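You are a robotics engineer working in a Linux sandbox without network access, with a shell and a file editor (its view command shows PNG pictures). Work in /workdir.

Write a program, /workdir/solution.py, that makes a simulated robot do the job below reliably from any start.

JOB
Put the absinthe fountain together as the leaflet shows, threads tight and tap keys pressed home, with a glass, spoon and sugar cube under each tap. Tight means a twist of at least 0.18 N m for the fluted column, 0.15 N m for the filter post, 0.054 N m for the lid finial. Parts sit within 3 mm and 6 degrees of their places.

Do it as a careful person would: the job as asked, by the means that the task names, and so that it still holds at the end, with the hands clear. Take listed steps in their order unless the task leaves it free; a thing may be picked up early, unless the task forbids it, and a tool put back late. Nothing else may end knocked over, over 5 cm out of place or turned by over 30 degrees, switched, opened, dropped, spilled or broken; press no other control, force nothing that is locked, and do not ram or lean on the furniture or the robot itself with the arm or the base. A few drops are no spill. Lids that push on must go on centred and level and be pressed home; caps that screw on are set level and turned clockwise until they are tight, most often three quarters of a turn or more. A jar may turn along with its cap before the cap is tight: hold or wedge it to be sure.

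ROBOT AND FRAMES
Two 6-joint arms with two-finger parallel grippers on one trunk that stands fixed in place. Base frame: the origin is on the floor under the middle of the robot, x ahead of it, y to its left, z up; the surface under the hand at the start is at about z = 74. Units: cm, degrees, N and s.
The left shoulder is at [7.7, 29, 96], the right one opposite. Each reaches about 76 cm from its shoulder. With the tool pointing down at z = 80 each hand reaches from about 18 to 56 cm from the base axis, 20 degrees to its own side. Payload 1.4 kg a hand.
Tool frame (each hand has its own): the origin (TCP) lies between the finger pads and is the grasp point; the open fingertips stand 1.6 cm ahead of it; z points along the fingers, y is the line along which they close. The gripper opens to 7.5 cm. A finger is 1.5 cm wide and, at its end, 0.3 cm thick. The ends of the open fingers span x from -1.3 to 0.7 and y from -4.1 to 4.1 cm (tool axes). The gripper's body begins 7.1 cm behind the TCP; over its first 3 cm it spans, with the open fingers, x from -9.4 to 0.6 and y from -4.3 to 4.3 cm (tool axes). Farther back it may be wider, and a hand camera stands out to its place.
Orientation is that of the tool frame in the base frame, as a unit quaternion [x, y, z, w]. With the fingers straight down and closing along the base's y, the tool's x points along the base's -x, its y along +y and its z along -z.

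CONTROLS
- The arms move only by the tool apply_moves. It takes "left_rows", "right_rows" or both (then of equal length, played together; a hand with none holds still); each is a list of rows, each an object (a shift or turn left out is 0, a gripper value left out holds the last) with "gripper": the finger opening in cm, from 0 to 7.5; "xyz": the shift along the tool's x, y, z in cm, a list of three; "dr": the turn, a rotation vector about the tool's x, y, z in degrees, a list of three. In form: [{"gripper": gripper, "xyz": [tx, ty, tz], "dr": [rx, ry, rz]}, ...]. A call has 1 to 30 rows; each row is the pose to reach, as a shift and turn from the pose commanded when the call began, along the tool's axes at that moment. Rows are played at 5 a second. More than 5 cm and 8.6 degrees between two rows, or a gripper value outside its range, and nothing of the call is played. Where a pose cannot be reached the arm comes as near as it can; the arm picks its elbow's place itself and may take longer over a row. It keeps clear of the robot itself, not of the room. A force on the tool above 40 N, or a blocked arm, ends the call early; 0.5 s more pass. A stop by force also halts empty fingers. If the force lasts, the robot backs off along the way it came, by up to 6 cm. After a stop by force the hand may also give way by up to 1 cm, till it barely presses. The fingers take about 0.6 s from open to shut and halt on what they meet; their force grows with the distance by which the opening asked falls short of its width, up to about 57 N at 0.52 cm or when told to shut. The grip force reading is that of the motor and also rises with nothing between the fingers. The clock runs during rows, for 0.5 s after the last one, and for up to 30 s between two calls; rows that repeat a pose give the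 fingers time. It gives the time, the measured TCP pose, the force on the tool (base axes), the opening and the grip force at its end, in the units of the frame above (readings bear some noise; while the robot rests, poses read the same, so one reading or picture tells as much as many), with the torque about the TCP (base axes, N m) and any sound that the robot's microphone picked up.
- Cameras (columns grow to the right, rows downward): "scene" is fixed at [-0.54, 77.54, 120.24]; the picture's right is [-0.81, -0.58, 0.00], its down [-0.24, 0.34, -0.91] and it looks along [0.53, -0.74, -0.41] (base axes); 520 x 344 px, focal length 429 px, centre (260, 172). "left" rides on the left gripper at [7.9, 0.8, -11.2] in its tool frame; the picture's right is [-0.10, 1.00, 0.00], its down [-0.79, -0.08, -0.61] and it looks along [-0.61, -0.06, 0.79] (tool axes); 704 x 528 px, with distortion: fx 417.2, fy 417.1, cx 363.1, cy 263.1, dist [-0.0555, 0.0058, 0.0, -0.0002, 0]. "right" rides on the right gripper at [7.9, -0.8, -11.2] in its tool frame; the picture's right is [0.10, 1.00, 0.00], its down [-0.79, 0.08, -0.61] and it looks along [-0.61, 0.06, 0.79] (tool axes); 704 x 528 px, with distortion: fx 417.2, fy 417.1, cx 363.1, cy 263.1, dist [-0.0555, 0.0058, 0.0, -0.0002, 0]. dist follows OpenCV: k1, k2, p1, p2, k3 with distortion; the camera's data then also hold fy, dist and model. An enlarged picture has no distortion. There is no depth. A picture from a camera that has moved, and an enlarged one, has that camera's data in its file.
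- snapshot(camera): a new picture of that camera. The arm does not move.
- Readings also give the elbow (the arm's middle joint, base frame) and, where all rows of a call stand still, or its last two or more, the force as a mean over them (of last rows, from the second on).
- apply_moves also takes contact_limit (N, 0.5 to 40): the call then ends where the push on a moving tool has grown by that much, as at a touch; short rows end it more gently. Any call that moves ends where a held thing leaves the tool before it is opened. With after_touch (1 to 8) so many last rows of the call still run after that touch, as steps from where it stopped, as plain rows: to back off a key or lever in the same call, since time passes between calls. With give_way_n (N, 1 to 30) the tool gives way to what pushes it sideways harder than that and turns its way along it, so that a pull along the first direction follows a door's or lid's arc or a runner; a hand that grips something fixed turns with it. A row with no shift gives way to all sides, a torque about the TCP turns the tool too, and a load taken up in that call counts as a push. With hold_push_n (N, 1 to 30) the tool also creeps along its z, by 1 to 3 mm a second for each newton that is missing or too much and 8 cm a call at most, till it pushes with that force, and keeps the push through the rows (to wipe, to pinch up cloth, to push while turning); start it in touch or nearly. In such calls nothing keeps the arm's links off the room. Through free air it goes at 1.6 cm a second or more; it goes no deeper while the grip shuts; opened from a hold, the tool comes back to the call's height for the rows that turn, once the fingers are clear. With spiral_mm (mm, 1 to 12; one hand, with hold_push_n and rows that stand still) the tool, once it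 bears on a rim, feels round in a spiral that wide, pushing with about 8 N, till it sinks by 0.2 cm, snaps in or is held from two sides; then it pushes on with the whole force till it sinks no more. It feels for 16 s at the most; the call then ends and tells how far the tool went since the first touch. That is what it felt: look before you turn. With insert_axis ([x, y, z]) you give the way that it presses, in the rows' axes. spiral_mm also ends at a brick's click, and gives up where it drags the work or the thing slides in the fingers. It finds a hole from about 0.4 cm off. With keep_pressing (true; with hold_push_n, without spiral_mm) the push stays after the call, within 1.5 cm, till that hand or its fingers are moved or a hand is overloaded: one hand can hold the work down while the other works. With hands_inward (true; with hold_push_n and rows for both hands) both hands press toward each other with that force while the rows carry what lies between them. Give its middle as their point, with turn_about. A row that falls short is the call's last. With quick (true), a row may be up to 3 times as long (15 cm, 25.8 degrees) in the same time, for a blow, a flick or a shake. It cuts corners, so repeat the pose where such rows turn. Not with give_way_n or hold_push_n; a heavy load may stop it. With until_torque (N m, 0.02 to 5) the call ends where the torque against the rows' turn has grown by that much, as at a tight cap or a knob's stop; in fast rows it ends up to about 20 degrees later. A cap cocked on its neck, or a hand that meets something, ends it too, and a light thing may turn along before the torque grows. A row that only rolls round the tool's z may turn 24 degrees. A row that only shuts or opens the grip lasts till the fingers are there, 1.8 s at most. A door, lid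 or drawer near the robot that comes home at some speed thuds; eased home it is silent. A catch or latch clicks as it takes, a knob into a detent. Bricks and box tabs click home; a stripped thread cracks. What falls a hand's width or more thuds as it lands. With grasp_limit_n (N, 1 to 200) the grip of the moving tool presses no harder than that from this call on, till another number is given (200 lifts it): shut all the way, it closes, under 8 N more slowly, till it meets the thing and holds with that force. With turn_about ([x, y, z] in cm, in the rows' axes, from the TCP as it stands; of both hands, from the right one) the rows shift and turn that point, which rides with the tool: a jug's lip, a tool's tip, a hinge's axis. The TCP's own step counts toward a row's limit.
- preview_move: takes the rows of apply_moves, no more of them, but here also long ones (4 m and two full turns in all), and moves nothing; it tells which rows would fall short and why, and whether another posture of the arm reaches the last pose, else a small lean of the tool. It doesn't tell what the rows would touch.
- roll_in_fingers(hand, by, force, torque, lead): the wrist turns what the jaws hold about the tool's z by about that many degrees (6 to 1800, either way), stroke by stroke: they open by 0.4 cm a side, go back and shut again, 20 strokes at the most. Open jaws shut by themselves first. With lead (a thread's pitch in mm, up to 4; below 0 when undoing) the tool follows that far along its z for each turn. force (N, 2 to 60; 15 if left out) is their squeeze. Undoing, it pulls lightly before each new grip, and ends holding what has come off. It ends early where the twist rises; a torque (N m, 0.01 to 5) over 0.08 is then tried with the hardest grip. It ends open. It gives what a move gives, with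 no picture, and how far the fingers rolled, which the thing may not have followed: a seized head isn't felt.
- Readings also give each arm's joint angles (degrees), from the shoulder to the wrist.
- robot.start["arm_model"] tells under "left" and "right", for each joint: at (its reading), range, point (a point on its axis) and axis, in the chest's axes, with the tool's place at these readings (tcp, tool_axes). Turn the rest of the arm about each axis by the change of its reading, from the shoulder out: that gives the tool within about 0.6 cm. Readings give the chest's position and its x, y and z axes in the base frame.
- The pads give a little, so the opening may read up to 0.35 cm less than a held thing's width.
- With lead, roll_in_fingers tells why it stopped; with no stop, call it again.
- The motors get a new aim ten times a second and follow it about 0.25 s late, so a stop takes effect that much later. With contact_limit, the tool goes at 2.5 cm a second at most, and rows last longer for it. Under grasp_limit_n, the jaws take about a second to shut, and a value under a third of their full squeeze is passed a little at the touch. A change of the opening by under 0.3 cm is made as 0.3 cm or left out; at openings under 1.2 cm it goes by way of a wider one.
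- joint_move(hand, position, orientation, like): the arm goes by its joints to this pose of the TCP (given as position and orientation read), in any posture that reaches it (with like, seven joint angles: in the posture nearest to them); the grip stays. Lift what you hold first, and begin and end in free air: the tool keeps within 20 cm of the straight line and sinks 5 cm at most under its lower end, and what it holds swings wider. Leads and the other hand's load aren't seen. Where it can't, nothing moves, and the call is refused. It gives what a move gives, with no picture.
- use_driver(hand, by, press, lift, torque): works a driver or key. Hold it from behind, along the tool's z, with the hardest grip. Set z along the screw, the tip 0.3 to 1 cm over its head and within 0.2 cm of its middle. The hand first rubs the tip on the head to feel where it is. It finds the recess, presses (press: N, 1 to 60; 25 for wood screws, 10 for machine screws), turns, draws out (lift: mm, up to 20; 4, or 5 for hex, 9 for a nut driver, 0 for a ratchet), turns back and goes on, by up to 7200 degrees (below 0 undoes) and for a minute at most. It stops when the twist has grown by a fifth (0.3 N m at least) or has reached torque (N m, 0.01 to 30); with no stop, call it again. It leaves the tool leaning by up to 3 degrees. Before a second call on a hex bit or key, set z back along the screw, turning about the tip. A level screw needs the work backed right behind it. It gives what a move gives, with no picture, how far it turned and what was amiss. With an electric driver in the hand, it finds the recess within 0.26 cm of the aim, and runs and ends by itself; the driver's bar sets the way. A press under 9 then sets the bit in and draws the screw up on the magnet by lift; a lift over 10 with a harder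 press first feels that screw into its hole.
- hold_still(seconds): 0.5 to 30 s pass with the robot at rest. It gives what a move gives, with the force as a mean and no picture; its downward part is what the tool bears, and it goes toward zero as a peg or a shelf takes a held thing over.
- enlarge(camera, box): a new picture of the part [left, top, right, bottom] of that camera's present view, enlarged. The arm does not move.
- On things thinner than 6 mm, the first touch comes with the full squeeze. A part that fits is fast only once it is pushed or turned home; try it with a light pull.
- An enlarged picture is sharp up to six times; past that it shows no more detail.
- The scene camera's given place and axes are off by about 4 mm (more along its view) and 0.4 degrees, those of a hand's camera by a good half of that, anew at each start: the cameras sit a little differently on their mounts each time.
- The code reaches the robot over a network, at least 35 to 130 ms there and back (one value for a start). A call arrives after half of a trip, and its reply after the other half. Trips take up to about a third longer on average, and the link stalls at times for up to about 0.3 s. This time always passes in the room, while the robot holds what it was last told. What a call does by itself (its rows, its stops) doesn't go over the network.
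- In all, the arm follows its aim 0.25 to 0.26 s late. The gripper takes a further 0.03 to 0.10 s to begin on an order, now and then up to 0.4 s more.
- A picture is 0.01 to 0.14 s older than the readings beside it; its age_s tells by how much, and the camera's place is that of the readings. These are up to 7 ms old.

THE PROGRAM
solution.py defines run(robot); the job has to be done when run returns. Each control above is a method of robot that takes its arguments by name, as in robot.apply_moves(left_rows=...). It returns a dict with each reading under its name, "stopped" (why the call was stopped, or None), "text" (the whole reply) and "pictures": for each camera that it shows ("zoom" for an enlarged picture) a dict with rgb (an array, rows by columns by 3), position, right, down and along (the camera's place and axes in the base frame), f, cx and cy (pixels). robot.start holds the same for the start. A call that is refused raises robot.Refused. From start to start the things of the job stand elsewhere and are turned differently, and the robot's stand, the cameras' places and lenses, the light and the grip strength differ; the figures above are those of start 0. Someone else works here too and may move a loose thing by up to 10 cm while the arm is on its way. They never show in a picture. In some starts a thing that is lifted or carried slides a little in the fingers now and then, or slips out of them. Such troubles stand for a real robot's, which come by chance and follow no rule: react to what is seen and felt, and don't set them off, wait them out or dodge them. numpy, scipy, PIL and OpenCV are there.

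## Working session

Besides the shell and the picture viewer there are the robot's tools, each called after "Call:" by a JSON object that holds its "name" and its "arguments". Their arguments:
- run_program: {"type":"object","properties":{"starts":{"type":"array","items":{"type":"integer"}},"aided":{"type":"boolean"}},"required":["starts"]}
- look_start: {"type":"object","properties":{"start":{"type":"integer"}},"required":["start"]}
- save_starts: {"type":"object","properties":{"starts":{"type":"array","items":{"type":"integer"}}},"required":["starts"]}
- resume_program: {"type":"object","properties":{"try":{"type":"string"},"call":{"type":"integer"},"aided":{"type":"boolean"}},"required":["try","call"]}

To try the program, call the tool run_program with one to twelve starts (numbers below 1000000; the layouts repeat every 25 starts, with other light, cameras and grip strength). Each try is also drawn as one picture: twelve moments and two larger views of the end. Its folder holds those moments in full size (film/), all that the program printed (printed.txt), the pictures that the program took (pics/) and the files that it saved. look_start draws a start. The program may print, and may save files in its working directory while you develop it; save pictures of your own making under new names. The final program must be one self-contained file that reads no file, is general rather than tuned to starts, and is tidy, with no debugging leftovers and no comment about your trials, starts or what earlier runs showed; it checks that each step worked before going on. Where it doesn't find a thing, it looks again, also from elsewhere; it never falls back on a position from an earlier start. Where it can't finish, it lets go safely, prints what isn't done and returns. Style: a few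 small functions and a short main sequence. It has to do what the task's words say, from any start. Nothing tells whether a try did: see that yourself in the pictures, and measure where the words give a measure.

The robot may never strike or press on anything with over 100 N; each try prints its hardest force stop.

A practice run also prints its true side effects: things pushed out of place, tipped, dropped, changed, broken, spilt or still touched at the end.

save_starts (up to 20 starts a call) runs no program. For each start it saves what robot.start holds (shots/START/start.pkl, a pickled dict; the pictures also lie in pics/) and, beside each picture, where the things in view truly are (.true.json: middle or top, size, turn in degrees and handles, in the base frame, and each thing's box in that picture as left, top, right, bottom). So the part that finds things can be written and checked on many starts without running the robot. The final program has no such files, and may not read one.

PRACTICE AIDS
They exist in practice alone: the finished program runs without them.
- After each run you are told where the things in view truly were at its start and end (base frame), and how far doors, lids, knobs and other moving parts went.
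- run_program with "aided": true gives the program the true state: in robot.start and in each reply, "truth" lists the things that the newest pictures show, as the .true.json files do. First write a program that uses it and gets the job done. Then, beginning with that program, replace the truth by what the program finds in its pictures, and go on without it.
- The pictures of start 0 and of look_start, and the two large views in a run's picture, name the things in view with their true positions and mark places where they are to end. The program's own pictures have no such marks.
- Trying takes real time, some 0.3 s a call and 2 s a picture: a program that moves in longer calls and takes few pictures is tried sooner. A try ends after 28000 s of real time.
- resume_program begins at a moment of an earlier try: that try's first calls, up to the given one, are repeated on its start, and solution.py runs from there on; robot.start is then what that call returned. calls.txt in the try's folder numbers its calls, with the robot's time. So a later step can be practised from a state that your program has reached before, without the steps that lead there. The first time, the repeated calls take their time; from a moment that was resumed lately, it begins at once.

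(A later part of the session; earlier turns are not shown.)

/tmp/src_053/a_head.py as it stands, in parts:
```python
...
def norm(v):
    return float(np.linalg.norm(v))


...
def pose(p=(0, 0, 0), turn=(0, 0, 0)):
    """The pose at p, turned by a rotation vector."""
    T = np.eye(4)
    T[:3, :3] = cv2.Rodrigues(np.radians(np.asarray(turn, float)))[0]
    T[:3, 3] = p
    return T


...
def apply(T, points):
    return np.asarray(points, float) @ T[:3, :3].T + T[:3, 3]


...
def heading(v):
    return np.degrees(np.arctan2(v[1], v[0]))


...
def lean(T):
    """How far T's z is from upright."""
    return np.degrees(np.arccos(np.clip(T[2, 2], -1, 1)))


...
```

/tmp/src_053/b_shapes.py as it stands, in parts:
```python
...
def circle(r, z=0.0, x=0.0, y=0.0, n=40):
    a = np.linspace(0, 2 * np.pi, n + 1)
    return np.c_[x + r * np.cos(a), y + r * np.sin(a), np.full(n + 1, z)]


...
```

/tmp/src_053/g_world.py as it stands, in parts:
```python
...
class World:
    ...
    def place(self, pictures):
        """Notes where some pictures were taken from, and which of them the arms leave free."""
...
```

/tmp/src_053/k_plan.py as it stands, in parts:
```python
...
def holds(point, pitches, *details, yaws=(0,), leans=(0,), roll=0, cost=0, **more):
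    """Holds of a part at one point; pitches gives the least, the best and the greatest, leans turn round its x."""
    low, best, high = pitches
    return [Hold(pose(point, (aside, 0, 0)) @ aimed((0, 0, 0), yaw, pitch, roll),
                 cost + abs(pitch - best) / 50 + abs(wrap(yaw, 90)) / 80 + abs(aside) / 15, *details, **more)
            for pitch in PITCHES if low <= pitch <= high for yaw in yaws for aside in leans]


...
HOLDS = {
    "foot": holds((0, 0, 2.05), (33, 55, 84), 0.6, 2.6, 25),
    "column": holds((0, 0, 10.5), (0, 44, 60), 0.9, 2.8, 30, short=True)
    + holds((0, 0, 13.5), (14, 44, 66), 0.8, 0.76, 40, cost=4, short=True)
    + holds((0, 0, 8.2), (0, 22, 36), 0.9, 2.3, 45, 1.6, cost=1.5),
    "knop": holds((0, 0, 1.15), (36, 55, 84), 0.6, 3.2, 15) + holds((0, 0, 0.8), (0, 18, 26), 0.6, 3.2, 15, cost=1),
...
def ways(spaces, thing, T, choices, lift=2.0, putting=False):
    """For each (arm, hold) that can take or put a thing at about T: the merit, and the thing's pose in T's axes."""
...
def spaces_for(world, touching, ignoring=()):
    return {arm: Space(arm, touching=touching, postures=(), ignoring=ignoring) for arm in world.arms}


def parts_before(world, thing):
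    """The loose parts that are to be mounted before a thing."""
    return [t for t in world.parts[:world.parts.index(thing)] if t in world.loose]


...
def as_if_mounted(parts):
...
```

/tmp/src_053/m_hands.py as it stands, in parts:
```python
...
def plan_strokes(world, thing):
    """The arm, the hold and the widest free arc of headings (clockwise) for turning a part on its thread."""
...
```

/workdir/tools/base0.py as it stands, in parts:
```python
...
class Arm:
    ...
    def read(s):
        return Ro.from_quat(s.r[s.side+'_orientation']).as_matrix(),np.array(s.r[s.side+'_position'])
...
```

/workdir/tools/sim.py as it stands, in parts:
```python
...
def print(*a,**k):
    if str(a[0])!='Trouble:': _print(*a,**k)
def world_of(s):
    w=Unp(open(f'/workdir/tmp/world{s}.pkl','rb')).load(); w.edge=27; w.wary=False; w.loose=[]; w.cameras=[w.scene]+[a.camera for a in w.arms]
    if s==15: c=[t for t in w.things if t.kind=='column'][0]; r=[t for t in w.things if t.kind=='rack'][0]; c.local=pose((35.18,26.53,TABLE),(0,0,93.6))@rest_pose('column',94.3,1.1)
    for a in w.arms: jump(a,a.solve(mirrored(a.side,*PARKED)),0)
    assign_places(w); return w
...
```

```bash
cd /workdir && cat src/b_shapes.py; cat tmp/t12.py; cat tools/lib.py; cat tools/ed.py; ls shots | head -50
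```

```text
# ---------------------------------------------------------------- solid models

def along(a, b, step):
    """Points spread over the line from a to b."""
    n = max(1, int(round(norm(np.subtract(b, a)) / step)))
    return np.asarray(a, float) + np.outer((np.arange(n) + 0.5) / n, np.subtract(b, a))


def circle(r, z=0.0, x=0.0, y=0.0, n=40):
    a = np.linspace(0, 2 * np.pi, n + 1)
    return np.c_[x + r * np.cos(a), y + r * np.sin(a), np.full(n + 1, z)]


class Lathe:
    """A turned solid. Its outline (r, z) runs from the bottom outward, up and back in."""

    def __init__(self, outline, at=None, step=0.2):
        self.at, self.step = np.eye(4) if at is None else at, step
        self.outline = rz = np.array(outline, float)
        run = np.diff(rz, axis=0)
        self.normals = unit(np.c_[run[:, 1], -run[:, 0]])
        faces = np.r_[self.normals[:1], self.normals, self.normals[-1:]]
        rings = []
        for (r, z), a, b in zip(rz, faces, faces[1:]):
            if r > 0.1:
                out = circle(1, n=int(np.clip(6.3 * r / step, 14, 80)))[:-1]
                rings.append(np.c_[out * r + z * UP, np.cross(UP, out), out * a[0] + a[1] * UP,
                                   out * b[0] + b[1] * UP, np.full(len(out), a @ b < 0.8)])
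        self.creases = np.concatenate(rings)
        sides = [(along(a, b, step), n, unit(b - a)) for a, b, n in zip(rz, rz[1:], self.normals) if abs(n[0]) > 0.3]
        self.sides = np.concatenate([np.c_[p, np.tile(np.r_[n, t], (len(p), 1))] for p, n, t in sides])

    def limbs(self, eye):
        """Where the round sides turn away from the eye: points, directions, normals."""
        r, z, nr, nz, tr, tz = self.sides.T
        c = (nr * r - nz * (eye[2] - z)) / (nr * (norm(eye[:2]) + 1e-6))
        out = []
        for sign in (1, -1):
            a = np.arctan2(eye[1], eye[0]) + sign * np.arccos(np.clip(c, -1, 1))
            x, y = np.cos(a), np.sin(a)
            out.append(np.c_[r * x, r * y, z, tr * x, tr * y, tz, nr * x, nr * y, nz][abs(c) < 1])
        return np.concatenate(out)

    def hides(self, points, eye):
        """How many of its walls lie between each point and the eye."""
        d = eye - points
        (r0, z0), (r1, z1) = self.outline[:-1].T, self.outline[1:].T
        px, py, pz, dx, dy, dz = np.c_[points, d].T[:, :, None]
        dz1 = np.where(abs(z1 - z0) < 1e-4, 1e-4, z1 - z0)
        u0, du = (pz - z0) / dz1, dz / dz1
        ra, rb = r0 + (r1 - r0) * u0, (r1 - r0) * du
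        a, b, c = dx * dx + dy * dy - rb * rb, px * dx + py * dy - ra * rb, px * px + py * py - ra * ra
        root = b * b - a * c
        t = (-b + np.sqrt(abs(root)) * np.array([1, -1])[:, None, None]) / (a + 1e-12)
        return ((root > 0) & (t > 0) & (t < 1) & (abs(u0 + t * du - 0.5) <= 0.5)).sum((0, 2))

    def surface(self, step):
        rz = np.concatenate([along(a, b, step) for a, b in zip(self.outline, self.outline[1:])] + [self.outline])
        return np.concatenate([circle(r, z, n=int(6.3 * r / step) + 4) for r, z in rz])


class Hull:
    """A convex solid round some corners. Without `sharp`, only its outline shows."""

    def __init__(self, corners, step=0.2, sharp=True):
        self.at, self.hull = np.eye(4), ConvexHull(np.array(corners, float))
        self.planes = np.unique(self.hull.equations.round(6), axis=0)
        creases = []
        for i, face in enumerate(self.hull.simplices):
            for k, j in enumerate(self.hull.neighbors[i]):
                n, m = self.hull.equations[[i, j], :3]
                if j > i and n @ m < 0.9999:
                    a, b = self.hull.points[np.delete(face, k)]
                    p = along(a, b, step)
                    creases.append(np.c_[p, np.tile(np.r_[unit(b - a), n, m, sharp and n @ m < 0.6], (len(p), 1))])
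        self.creases = np.concatenate(creases)

    def limbs(self, eye):
        return np.zeros((0, 9))

    def gap(self, points):
        """About how far the points lie outside."""
        return (points @ self.planes[:, :3].T + self.planes[:, 3]).max(-1)

    def hides(self, points, eye):
        here, there = (x @ self.planes[:, :3].T + self.planes[:, 3] for x in (points, eye))
        t = here / (here - there + 1e-12)
        enter, leave = np.where(here > there, t, 0).max(1), np.where(here < there, t, 1).min(1)
        return (np.maximum(enter, 0) < np.minimum(leave, 1))

    def surface(self, step):
        out = []
        for a, b, c in self.hull.points[self.hull.simplices]:
            n = int(max(norm(a - b), norm(a - c), norm(b - c)) / step) + 1
            u, v = np.mgrid[:n + 1, :n + 1].reshape(2, -1) / n
            out.append((a + np.outer(u, b - a) + np.outer(v, c - a))[u + v < 1.001])
        return np.concatenate(out)


class Mark:
    """A line drawn on a face that looks along normal."""

    def __init__(self, line, normal=UP, step=0.2):
        self.at, line = np.eye(4), np.array(line, float)
        runs = [(along(a, b, step), unit(b - a)) for a, b in zip(line, line[1:])]
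        self.creases = np.concatenate([np.c_[p, np.tile(np.r_[t, normal, normal, 1], (len(p), 1))] for p, t in runs])

    def limbs(self, eye):
        return np.zeros((0, 9))

    def hides(self, points, eye):
        return np.zeros(len(points), bool)

    def surface(self, step):
        return self.creases[:, :3]


def box(x, y, z, step=0.2, sharp=True):
    return Hull(list(itertools.product(x, y, z)), step, sharp)


def thinned(points, step):
    return points[np.unique((points / step).round(), axis=0, return_index=True)[1]]


class Shape:
    """Several solids that make up one thing. Pieces in `bulk` take up room but show no edges."""

    def __init__(self, *pieces, bulk=(), clear=False, step=0.5):
        self.pieces, self.solids, self.clear = pieces, pieces + tuple(bulk), clear
        self.round = len(self.solids) == 1 and isinstance(self.solids[0], Lathe)
        self.cloud = thinned(np.concatenate([apply(s.at, s.surface(step)) for s in self.solids]), step * 0.8)
        self.middle = (self.cloud.min(0) + self.cloud.max(0)) / 2
        self.radius = np.linalg.norm(self.cloud - self.middle, axis=1).max()

    def hides(self, points, eye):
        """Which points it hides from the eye (both in its own axes). Glass shows what is in it, but distorts what is behind."""
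        hidden = np.zeros(len(points), bool)
        rays = unit(points - eye)
        near = np.linalg.norm(np.cross(self.middle - eye, rays), axis=1) < self.radius + 0.3
        for s in self.solids if near.any() else ():
            hidden[near] |= s.hides(apply(inv(s.at), points[near]), apply(inv(s.at), eye)) > self.clear
        return hidden

    def edges(self, eye):
        """The edge points that the eye sees, and the edges' directions there."""
        out = []
        for s in self.pieces:
            local, c = apply(inv(s.at), eye), s.creases
            a, b = (((local - c[:, :3]) * c[:, k:k + 3]).sum(1) > 0 for k in (6, 9))
            keep = (a != b) | ((c[:, 12] > 0) & (a | self.clear))
            e = np.r_[np.c_[c[:, :6], unit(c[:, 6:9] + c[:, 9:12])][keep], s.limbs(local)]
            out.append(np.c_[apply(s.at, e[:, :3]), e[:, 3:6] @ s.at[:3, :3].T, e[:, 6:] @ s.at[:3, :3].T])
        e = np.concatenate(out)
        e = e if self.clear else e[~self.hides(e[:, :3] + 0.04 * e[:, 6:], eye)]
        return e[:, :3], e[:, 3:6]


def spoon_shape():
    half = [(-4.6, 0), (-3.15, 1.12), (-0.4, 1.65), (0.4, 1.65), (3.15, 1.12), (4.2, 0.45), (9.5, 0.67), (10.15, 0.2)]
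    rim = [(x, y, 0.2) for x, y in half] + [(x, -y, 0.2) for x, y in half[::-1]]
    slots = [Mark([(s * x + d, -w, 0.2), (s * x + d, w, 0.2)], step=0.4)
             for x, w in ((0.5, 1.0), (1.5, 0.9), (2.4, 0.6)) for s in (1, -1) for d in (0.1, -0.1)]
    blade = Hull([(x, s * y, z) for x, y in half[:6] for s in (1, -1) for z in (0, 0.15)])
    return Shape(Mark(rim), *slots, bulk=[blade, box((4.2, 10), (-0.45, 0.45), (0, 0.15))])


def crosspiece_shape():
    tap = [(0, 0.1), (0.25, 0.1), (0.3, 0.96), (0.86, 1.4), (0.86, 3), (0.43, 3), (0.43, 1.6), (0, 1.6)]
    hub = [(0.46, 0), (1.7, 0), (1.7, 2.88), (1.58, 3), (0.46, 3), (0.46, 0)]
    arms = [Lathe([(0.38, 1.8), (0.38, 9.1)], pose((0, 0, 2.05), (0, 90 * s, 0)), 0.35) for s in (1, -1)]
    return Shape(Lathe(hub), Lathe(tap, pose((10, 0, 0))), Lathe(tap, pose((-10, 0, 0))), *arms)


def key_shape():
    paddle = [np.multiply(signs, (1.15, 0.3, 0.75) - 0.13 * inward) + 2.25 * UP
              for signs in itertools.product((1, -1), repeat=3) for inward in 1 - np.eye(3)]
    return Shape(Lathe([(0, 0), (0.27, 0), (0.4, 0.22), (0.4, 1.2), (0.7, 1.2), (0.7, 1.5), (0, 1.5)], step=0.12),
                 Hull(paddle, 0.12, sharp=False), step=0.4)


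SHAPES = {
    "plinth": Shape(box((-15, 15), (-5.5, 5.5), (0, 1.6), 0.5), Mark(circle(3, 1.6, 10), step=0.5),
                    Mark(circle(3, 1.6, -10), step=0.5), Lathe([(0.39, 1.6), (0.39, 4.9), (0.3, 5), (0, 5)]), step=0.8),
    "foot": Shape(Lathe([(0.46, 0), (2.9, 0), (2.9, 0.3), (2, 0.5), (1.3, 1.1), (1.3, 2.2), (0.46, 2.2), (0.46, 0)])),
    "column": Shape(Lathe([(0, 0), (1.4, 0), (1.4, 0.6), (1.15, 0.93), (1.15, 10.2), (1.4, 10.2), (1.4, 10.8), (0.39, 10.8),
                           (0.39, 17.45), (0.28, 17.6), (0, 17.6)], step=0.25)),
    "knop": Shape(Lathe([(0.46, 0), (1.2, 0), (1.5, 0.17), (1.6, 0.45), (1.6, 1.1), (1.5, 1.38), (1.15, 1.56), (0.46, 1.6),
                         (0.46, 0)])),
    "crosspiece": crosspiece_shape(),
    "gasket": Shape(Lathe([(0.46, 0), (1.8, 0), (1.8, 0.5), (0.46, 0.5), (0.46, 0)])),
    "stand": Shape(Lathe([(0, 0), (1.5, 0), (1.5, 0.5), (0.8, 0.5), (0.8, 1.4), (0.35, 1.4), (0.35, 2.2), (0, 2.2)])),
    "bowl": Shape(Lathe([(2.4, 0), (3.5, 0.45), (4.25, 1.3), (4.95, 4), (4.9, 4.8), (4.5, 8.2), (4.5, 9), (4.2, 9), (4.2, 8.9)],
                        step=0.35), clear=True),
    "post": Shape(Lathe([(0.44, 1), (0.44, 0), (1.2, 0), (1.2, 0.4), (0.85, 0.6), (0.85, 5.9), (1.3, 6.1), (1.3, 7.59),
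                         (1.19, 7.7), (0, 7.7)])),
    "lid": Shape(Lathe([(0, 0), (4.05, 0), (4.05, 0.6), (4.65, 0.6), (4.65, 0.75), (3.2, 1.55), (0.9, 2.2), (0.9, 3.4),
                        (0.3, 3.4), (0.3, 4.3), (0.2, 4.4), (0, 4.4)], step=0.25)),
    "finial": Shape(Lathe([(0.35, 1), (0.35, 0), (1, 0), (1.11, 0.1), (1.11, 1.1), (0.66, 1.36), (0.76, 1.6), (0.87, 1.92),
                           (0.79, 2.3), (0.55, 2.7), (0, 3.2)], step=0.12)),
    "key": key_shape(),
    "saucer": Shape(Lathe([(0, 0), (2.9, 0), (2.9, 1.4), (2.65, 1.4), (2.65, 0.3), (0, 0.3)], step=0.3)),
    "glass": Shape(Lathe([(2.42, 0), (2.42, 0.15), (0.95, 0.5), (0.72, 0.65), (0.6, 0.9), (0.6, 1.9), (0.75, 2.2), (1.15, 2.62),
                          (1.55, 3.15), (1.64, 3.5), (1.56, 4.05), (1.36, 4.55), (1.37, 4.75), (2.4, 6.3), (3.06, 10.5),
                          (2.93, 10.5), (2.93, 10.4)], step=0.3), clear=True),
    "spoon": spoon_shape(),
    "sugar": Shape(box((-0.8, 0.8), (-0.8, 0.8), (0, 1.5), 0.12)),
    "rack": Shape(box((-9.5, 9.5), (-2.5, 2.5), (0, 1.8), 0.4), Mark(circle(0.46, 1.8, 3.5, n=14)),
                  Mark(circle(0.46, 1.8, 7.5, n=14)),
                  bulk=[Lathe([(0.35, 1.8), (0.35, 2.8), (0, 2.8)], pose((x, 0, 0))) for x in (-2.2, -7.3)], step=0.7),
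    "rest": Shape(box((-4.75, 4.75), (-4.75, 4.75), (0, 0.6), 0.4),
                  *[box((x - 0.38, x + 0.38), (-4.75, 4.75), (0.6, 1.5), 0.4) for x in (-3.15, 3.15)], step=0.7),
    "leaflet": Shape(Hull([(x, y, z) for x, z in ((0, 0), (14.85, 25.7), (15.3, 25.5), (15.3, 0)) for y in (-21, 21)], 1), step=1.2),
}
import sys; sys.argv=['x']
__name__='x'
exec(open('/workdir/tools/sim.py').read())
out=[]
for s in range(25):
    v=world_of(s)
    for t in v.parts:
        d=min(norm((t.centre-a.shoulder.position)[:2]) for a in v.arms)
        if d>60 and t.kind in('key','finial','sugar'): out.append((round(d,1),s,t.kind,round(ease(v,t,[]),1)))
        elif d>64: out.append((round(d,1),s,t.kind,round(ease(v,t,[]),1)))
print(sorted(out,reverse=True))
w=world_of(8); key=max((t for t in w.things if t.kind=='key'),key=lambda t:t.position[0]); keep=key.local
for dx in (0,1,2,3,4,5,6):
    key.local=pose((-dx,0,0))@keep; print('%.1f'%norm((key.centre-w.arms[0].shoulder.position)[:2]),'%.1f'%ease(w,key,[]),end='; ')
print()
P=w.plinth; keep=P.local; post=[t for t in w.parts if t.kind=='post'][0]
HOLDS['post']+=holds((0, 0, 7.7), (30, 33, 33), 0.35, 2.6, 30, 1.0, True, cost=3, short=True)
for L in (0,1,2,3,4):
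    ang=207;sh=L*np.array([np.cos(np.radians(ang)),np.sin(np.radians(ang)),0]); P.local=pose(sh)@keep
    with as_if_mounted(parts_before(w,post)):
        end=ways(spaces_for(w,[post,post.place.base],w.loose[7:]),post,post.place.pose,[(a,h) for a in w.arms for h in HOLDS['post'] if h.use=='fit'],1.8,True)
        with as_if_mounted([post]):
            try: a,h,arc=plan_strokes(w,post); st='%s p%.0f arc%d'%(a.name,np.degrees(np.arcsin(-h.pose[2,2])),arc[0]-arc[-1])
            except Failed: st='-'
    print(L,'dist',[round(norm((P.position-a.shoulder.position)[:2]),1) for a in w.arms],[(round(np.degrees(np.arcsin(-h.pose[2,2]))),round(v,1)) for (_,h),(v,_) in end.items()],st,flush=True)
import sys,pickle,json,time,glob,os
sys.path.insert(0,'/workdir/tools')
for _f in sorted(glob.glob('/workdir/src/[a-y]_*.py')): exec(compile(open(_f).read(),_f,'exec'))
from rect import hcat,vcat
np.set_printoptions(precision=2,suppress=True,linewidth=200)
def overlay(im,picture,shape,T,blockers=(),col=(0,0,255),sc=1):
    px,_,_=visible_edges(picture,shape,T,blockers)
    for u in px: cv2.circle(im,tuple((((u+.5)*sc-.5)*16).astype(int)),8,col,-1,cv2.LINE_AA,4)
    return px
def bgr(p,sc=1,g=1.3): return cv2.resize(np.clip(p.rgb[:,:,::-1]*g,0,255).astype(np.uint8),None,fx=sc,fy=sc,interpolation=cv2.INTER_CUBIC if sc>=1 else cv2.INTER_AREA)
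def campose(c):
    T=np.eye(4); T[:3,:3]=Rotation.from_matrix(np.c_[c['right'],c['down'],c['along']]).as_matrix(); T[:3,3]=c['position']; return T
KIND={'marble plinth':'plinth','bell foot':'foot','green knop':'knop','tap crosspiece':'crosspiece','rubber gasket':'gasket','fountain bowl':'bowl','domed lid':'lid','pewter saucer':'saucer','absinthe glass':'glass','slotted spoon':'spoon','sugar cube':'sugar','fluted column':'column'}
def truth(s):
    out={}
    for c in['scene','left','right']:
        for t in json.load(open(f'/workdir/shots/{s}/pics/000_{c}.true.json'))['things']:
            if t['name'] in KIND:
                T=pose(t['centre'][:2]+[t['foot_top_z'][0]],(0,0,t['yaw']))
                if 'spoon' in t['name']: T=T@pose((-2.78,0,0))
                out[str(t['centre'])]=(KIND[t['name']],T)
    return list(out.values())
def scatter(x,y,xl,yl,w=260,h=260,grid=.5,title=''):
    im=np.full((h,w,3),255,np.uint8); X=lambda v:int((v-xl[0])/(xl[1]-xl[0])*w); Y=lambda v:int(h-(v-yl[0])/(yl[1]-yl[0])*h)
    for g in np.arange(-40,41)*grid:
        c=(0,0,0) if g==0 else (215,215,215); cv2.line(im,(X(g),0),(X(g),h),c); cv2.line(im,(0,Y(g)),(w,Y(g)),c)
    for a,b in zip(x,y): cv2.circle(im,(X(a),Y(b)),2,(200,0,0),-1)
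    cv2.putText(im,title,(3,12),0,.4,(0,0,200)); cv2.rectangle(im,(0,0),(w-1,h-1),(0,0,0)); return im
def sub(f,a,b):
    f='/workdir/'+f; s=open(f).read(); assert s.count(a)==1,(f,a,s.count(a)); open(f,'w').write(s.replace(a,b))
def cut(f,a,b,new):
    f='/workdir/'+f; s=open(f).read(); i=s.index(a); j=s.index(b,i) if b else len(s); open(f,'w').write(s[:i]+new+s[j:])
0
1
10
11
12
13
14
15
16
17
18
19
2
20
21
22
23
24
3
4
5
6
7
8
9
```

View /workdir/shots/8/pics/000_scene.png

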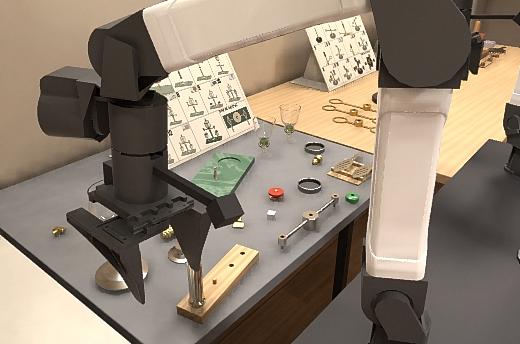

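```bash
cd /workdir && pkill -f tools/sim.py; cat tmp/o1 tmp/o2 | cut -c1-60; export OMP_NUM_THREADS=1 OPENBLAS_NUM_THREADS=1; cat > tmp/t13.py <<'E'
import sys; sys.argv=['x']
__name__='x'
exec(open('/workdir/tools/sim.py').read())
w=world_of(8)
print([a.shoulder.position for a in w.arms])
for t in w.things: print(t.kind,t.centre,round(heading(t.pose[:3,0])),round(lean(t.pose)))
P=w.plinth; keep=P.local; post=[t for t in w.parts if t.kind=='post'][0]
HOLDS['post']+=holds((0, 0, 7.7), (30, 33, 33), 0.35, 2.6, 30, 1.0, True, cost=3, short=True)
for L in (0,1,2,3,4):
    ang=207;sh=L*np.array([np.cos(np.radians(ang)),np.sin(np.radians(ang)),0]); P.local=pose(sh)@keep
    with as_if_mounted(parts_before(w,post)):
        end=ways(spaces_for(w,[post,post.place.base],w.loose[7:]),post,post.place.pose,[(a,h) for a in w.arms for h in HOLDS['post'] if h.use=='fit'],1.8,True)
        with as_if_mounted([post]):
            try: a,h,arc=plan_strokes(w,post); st='%s p%.0f arc%d'%(a.name,np.degrees(np.arcsin(-h.pose[2,2])),arc[0]-arc[-1])
            except Failed: st='-'
    print(L,'dist',[round(norm((P.position-a.shoulder.position)[:2]),1) for a in w.arms],[(round(np.degrees(np.arcsin(-h.pose[2,2]))),round(v,1)) for (_,h),(v,_) in end.items()],st,flush=True)
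# top view
im=np.full((700,1000,3),255,np.uint8); P.local=keep
px=lambda p:(int(500-p[1]*9),int(700-(p[0]-5)*9))
for t in w.things:
    for p in apply(t.pose,t.shape.cloud): cv2.circle(im,px(p),1,(90,90,90),-1)
    cv2.putText(im,t.kind,px(t.centre),0,.45,(0,0,220))
for a in w.arms:
    cv2.circle(im,px(a.shoulder.position),5,(200,0,0),-1); cv2.circle(im,px(a.shoulder.position),int(61.3*9),(200,150,0),1); cv2.circle(im,px(a.shoulder.position),int(68.5*9),(0,150,0),1)
cv2.imwrite('/workdir/tmp/top8.png',im)
E
python3 tmp/t13.py
```

```text
0 OK 114s suga:l46/-3> suga:l46/-2> glas:r22/-2> post:l-0/-4
1 OK 45s post:l22/-6> key:lG/-4> key:r-10/-3> spoo:r72/-2>x2
2 OK 56s suga:l60/-3> post:l22/-4> key:rG/-4>
3 OK 55s post:l26/-4> key:lG/-5> spoo:r74/-3 spoo:r70/-3
6 OK 102s cros:r49/-6> post:r-0/-4> post:r22/-2> fini:lG/-4>
7 OK 74s post:l22/-2> fini:rG/-4> key:lG/-4> spoo:r58/-3
9 OK 67s suga:r42/-3> post:r-25/-5> post:l22/-3> key:lG/-4> 
10 OK 72s post:l22/-2> fini:rG/-3> key:lG/-4>x2
[array([ 5.46, 30.04, 96.84]), array([  8.82, -29.44,  95.63])]
plinth [66.13  0.47 76.47] 113 0
leaflet [ 89.17 -13.49  87.02] 0 1
rack [40.35 25.59 75.41] -79 0
spoon [ 40.47 -29.52  75.6 ] -90 0
spoon [ 45.88 -29.54  75.59] -90 1
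rest [ 43.39 -26.38  74.72] -90 0
gasket [50.88 -4.15 75.62] 0 0
stand [50.95 -4.14 75.04] 0 0
knop [ 36.48 -14.62  74.82] 0 0
crosspiece [38.14  0.47 75.54] 90 0
post [57.76 19.85 75.25] 158 89
bowl [70.36 26.46 78.47] 0 0
saucer [ 47.42 -13.15  74.67] 0 0
saucer [ 58.42 -32.3   74.65] 0 1
sugar [ 35.6  -36.49  74.79] 78 0
sugar [46.54  3.21 74.74] 22 1
glass [ 67.69 -20.51  79.2 ] 0 0
glass [ 68.23 -33.23  79.18] 0 0
finial [ 53.38 -25.17  74.92] 177 103
key [49.94  9.94 74.66] -148 112
key [77.4  35.98 74.61] 31 109
foot [51.88 24.18 75.12] 0 0
lid [55.88 35.43 76.21] 0 0
column [39.04 32.72 84.66] -78 0
0 dist [67.5, 64.6] [(30, np.float64(-3.6))] -
1 dist [66.9, 63.6] [(30, np.float64(-3.2)), (33, np.float64(-3.6))] -
2 dist [66.3, 62.6] [(30, np.float64(-3.0)), (33, np.float64(-3.0))] right p33 arc36
3 dist [65.7, 61.6] [(36, np.float64(-2.1)), (30, np.float64(-3.0)), (33, np.float64(-2.7))] right p36 arc48
4 dist [65.2, 60.6] [(36, np.float64(-1.7)), (38, np.float64(-2.0)), (30, np.float64(-3.0)), (33, np.float64(-2.6))] right p36 arc54
```

View /workdir/tmp/top8.png

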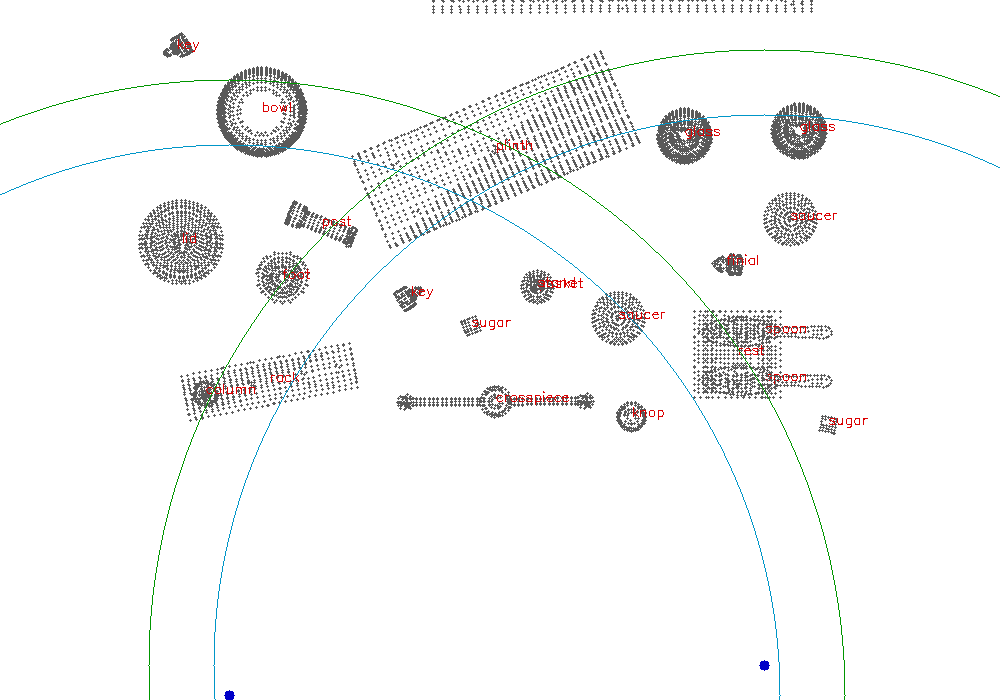

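```bash
cd /workdir && grep -n "class Body" -A48 src/d_filter.py; cat tools/trace*.py | head -60; cat tools/build.py
```

```text
54:class Body:
55-    """A part or a camera, at a pose relative to what carries it."""
56-
57-    def __init__(self, belief, kind, local, spread, parent=None):
58-        self.belief, self.kind, self.shape = belief, kind, SHAPES.get(kind)
59-        self.local, self.parent, self.steps, self.mishaps = local, parent, 0, 0
60-        belief.add(self, spread)
61-
62-    @property
63-    def pose(self):
64-        return self.local if self.parent is None else self.parent.pose @ self.local
65-
66-    @property
67-    def position(self):
68-        return self.pose[:3, 3]
69-
70-    @property
71-    def centre(self):
72-        return apply(self.pose, self.shape.middle)
73-
74-    def jacobian(self):
75-        return adjoint(self.pose)
76-
77-    def correct(self, step):
78-        self.local = self.local @ twist(step)
79-
80-    def doubt(self, spread, pivot=None):
81-        """The covariance of its twist for turns round a pivot (None: its middle) and shifts, given in its parent's axes."""
82-        A = adjoint(pose(self.shape.middle if pivot is None else apply(inv(self.local), pivot)) @ moved(inv(self.local), 0))
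83-        if self.shape.round:
84-            A[2] = 0
85-        return A @ np.diag(np.square(spread)) @ A.T
86-
87-    def put(self, parent, local, spread):
88-        """From now on it rides on parent, about there."""
89-        self.parent, self.local = parent, local
90-        self.belief.reset(self.slots, self.doubt(spread))
91-
92-    def loosen(self, spread, pivot=None):
93-        self.belief.cov[np.ix_(self.slots, self.slots)] += self.doubt(spread, pivot)
94-
95-    def hand_over(self, parent):
96-        """From now on it rides on parent, where it is believed to be."""
97-        self.local, H = self.belief.relative(self, parent)
98-        self.parent, F = parent, np.eye(len(self.belief.cov))
99-        F[self.slots] = H
100-        self.belief.cov = F @ self.belief.cov @ F.T
101-
102-
traced('lower',lambda r,arm,place,seat,h,*a:'to %.2f %s got %.2f lateral %s'%(h,a,r,(inv(place.pose@seat)@arm.held.pose)[:2,3]))
traced('feel_round',lambda r,arm,place,seat,rad:'%.2f got %.2f lateral %s'%(rad,height_over(place,seat,arm.held),(inv(place.pose@seat)@arm.held.pose)[:2,3]))
traced('align',lambda r,w,arm,place,seat,h,near:'%s'%untwist(inv(place.pose@rise(h)@seat)@arm.held.pose))
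def show(p): return 'NONE' if p is None else '%s %s %s pitch %.0f merit %.1f to %s'%(p.thing.kind,p.arm.name,p.hold.use,np.degrees(np.arcsin(-p.hold.pose[2,2])),p.merit,'goal' if p.place is p.thing.place else p.place.pose[:3,3])
traced('next_move',lambda r,*a,**k:show(r))
traced('carry',lambda r,w,m:'%s off %s'%(m.thing.kind,untwist(inv(m.place.pose)@m.thing.pose)))
traced('plan_strokes',lambda r,w,t:'%s pitch %.0f arc %s'%(r[0].name,np.degrees(np.arcsin(-r[1].pose[2,2])),r[2][[0,-1]]))
traced('stroke',lambda r,arm,t,*a,**k:'Tz %d h %.3f'%(r,height_over(t.place,np.eye(4),t)))
traced('find_again',lambda r,w,t:'%s at %s lean %.0f'%(t.kind,t.position,lean(t.pose)))
traced('Space.detour',lambda r,sp,a,b,need,s:'need %s %s'%(need,r and len(r)))
_pick=pick
def pick(w,m):
    b=m.arm.bias.copy(); g=Arm.glide; st={}
    def glide(s,*a):
        st['b']=s.bias.copy(); g(s,*a)
    Arm.glide=glide
    try: _pick(w,m)
    finally: Arm.glide=g
    arm=m.arm; d=(arm.bias-st['b']); d=d+np.clip(d*7/3,-.21,.21); L=levers(arm.side,arm.tool.angles,apply(arm.held.local,arm.held.shape.middle))@UP/100/STIFFNESS
    log('weight',m.thing.kind,'%.2f'%(WEIGHTS.get(m.thing.kind,0)+(L*d/DEAD_BAND**2).sum()/(L*L/DEAD_BAND**2).sum()),'in hand off',untwist(m.grip@m.thing.local))
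_recover=recover
def recover(w,mishap):
    log('MISHAP',mishap,''.join(traceback.format_tb(mishap.__traceback__)).count('File') and [f.name for f in traceback.extract_tb(mishap.__traceback__) if f.name!='g'])
    _recover(w,mishap)
_mount=mount
def mount(w,part):
    r=_mount(w,part)
    if not r or part.kind in THREADS or part.kind=='key':
        if r: log('off',part.kind,untwist(inv(part.place.pose)@part.pose))
        was=w.loose; w.loose=was[1:] if r else was; mark(w,part.kind+'done'*bool(r)); w.loose=was
    return r
traced('is_there',lambda r,w,t:'%s %s %s'%(t.kind,r,t.position))
_TopView=TopView; _take_stock=take_stock; _seek=seek
def dump(name,obj):
    import types
    m=sys.modules.setdefault(World.__module__,types.ModuleType(World.__module__))
    for c in(World,Arm,Body,Joints,Filter,Picture,Place,Hold,Hull,Move): setattr(m,c.__name__,c)
    with open(name,'wb') as f: Pick(f).dump(obj)
def take_stock(w,pics):
    import fcntl,gc,ctypes
    if isinstance(w.robot,Rec): dump('first.pkl',(w,pics))
    with open('/tmp/stock%d.lock'%(os.getpid()%2),'w') as f:
        fcntl.flock(f,fcntl.LOCK_EX); _take_stock(w,pics); log('edge',w.edge); pics.clear(); gc.collect(); ctypes.CDLL('libc.so.6').malloc_trim(0)
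def seek(w,view,kinds,allowed,lost=None):
    if lost and isinstance(w.robot,Rec): dump('again_%d%s.pkl'%(DEV['calls'],'' if hasattr(w,'parts') else '_%d'%w.things.index(lost)),(w,view.pictures,view.area,lost))
    for k,T,fit in _seek(w,view,kinds,allowed,lost):
        if lost or fit<.36: log('seek',k,T[:3,3],'%.2f'%fit,len(view.pictures))
        yield k,T,fit
def log_truth():
    for t in DEV['truth'] or []: log('  TRUTH',t['name'],t['centre'],t['yaw'],t['tilt'],t['foot_top_z'])
_recover2=recover
def recover(w,mishap):
    log_truth(); _recover2(w,mishap)
traced('perch',lambda r,arm,place,seat:'%s %s %s'%(arm.held.kind,r,offset(place,seat,arm.held)))
_follow=Arm.follow
def follow(arm,path,*a,**k):
    b=arm.bias.copy(); q0=arm.tool.angles.copy()
    try: return _follow(arm,path,*a,**k)
    finally:
        with open('joints.txt','a') as f: print(DEV['calls'],arm.name,len(path),*np.r_[q0,path[max(0,len(path)-4)],path[-1],arm.tool.angles,arm.command,arm.tool.read,b].round(3),file=f)
import glob,sys
def source(dev=True):
    return ''.join(open(f).read() for f in sorted(glob.glob('/workdir/src/[a-y]_*.py')))
if __name__=='__main__':
    s=source()
    for f in sys.argv[1:]: s+='\n\n'+open(f).read()
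    open('/workdir/solution.py','w').write(s); compile(s,'solution.py','exec'); print(len(s.splitlines()),'lines')
## Context 12
045 = 4,14,15,19,26,35 + stress (tools/trace_s.py: emulated drops by start number) 25,27,28,30,32,34. Steady memory ~100-150 MB after malloc_trim, peak 450.
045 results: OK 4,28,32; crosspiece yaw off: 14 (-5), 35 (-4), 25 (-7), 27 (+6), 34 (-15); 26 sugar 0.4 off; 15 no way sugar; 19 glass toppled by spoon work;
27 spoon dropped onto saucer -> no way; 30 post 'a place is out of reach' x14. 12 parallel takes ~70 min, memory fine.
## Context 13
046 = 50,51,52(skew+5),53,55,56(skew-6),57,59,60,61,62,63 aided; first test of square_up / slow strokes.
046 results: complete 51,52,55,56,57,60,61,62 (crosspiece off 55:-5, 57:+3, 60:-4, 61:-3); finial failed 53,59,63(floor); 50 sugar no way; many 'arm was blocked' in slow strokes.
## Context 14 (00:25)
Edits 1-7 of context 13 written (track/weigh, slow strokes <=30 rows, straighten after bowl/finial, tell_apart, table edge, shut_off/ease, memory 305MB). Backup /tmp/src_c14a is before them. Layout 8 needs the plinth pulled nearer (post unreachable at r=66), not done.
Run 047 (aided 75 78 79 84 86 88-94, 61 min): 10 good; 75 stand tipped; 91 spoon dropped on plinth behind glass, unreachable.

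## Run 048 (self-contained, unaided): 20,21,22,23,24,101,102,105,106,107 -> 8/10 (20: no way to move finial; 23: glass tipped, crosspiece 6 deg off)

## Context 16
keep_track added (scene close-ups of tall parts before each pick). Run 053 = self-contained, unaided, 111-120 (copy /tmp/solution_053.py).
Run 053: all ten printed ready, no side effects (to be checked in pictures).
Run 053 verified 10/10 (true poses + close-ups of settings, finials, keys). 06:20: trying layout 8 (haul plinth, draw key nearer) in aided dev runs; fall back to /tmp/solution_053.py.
```

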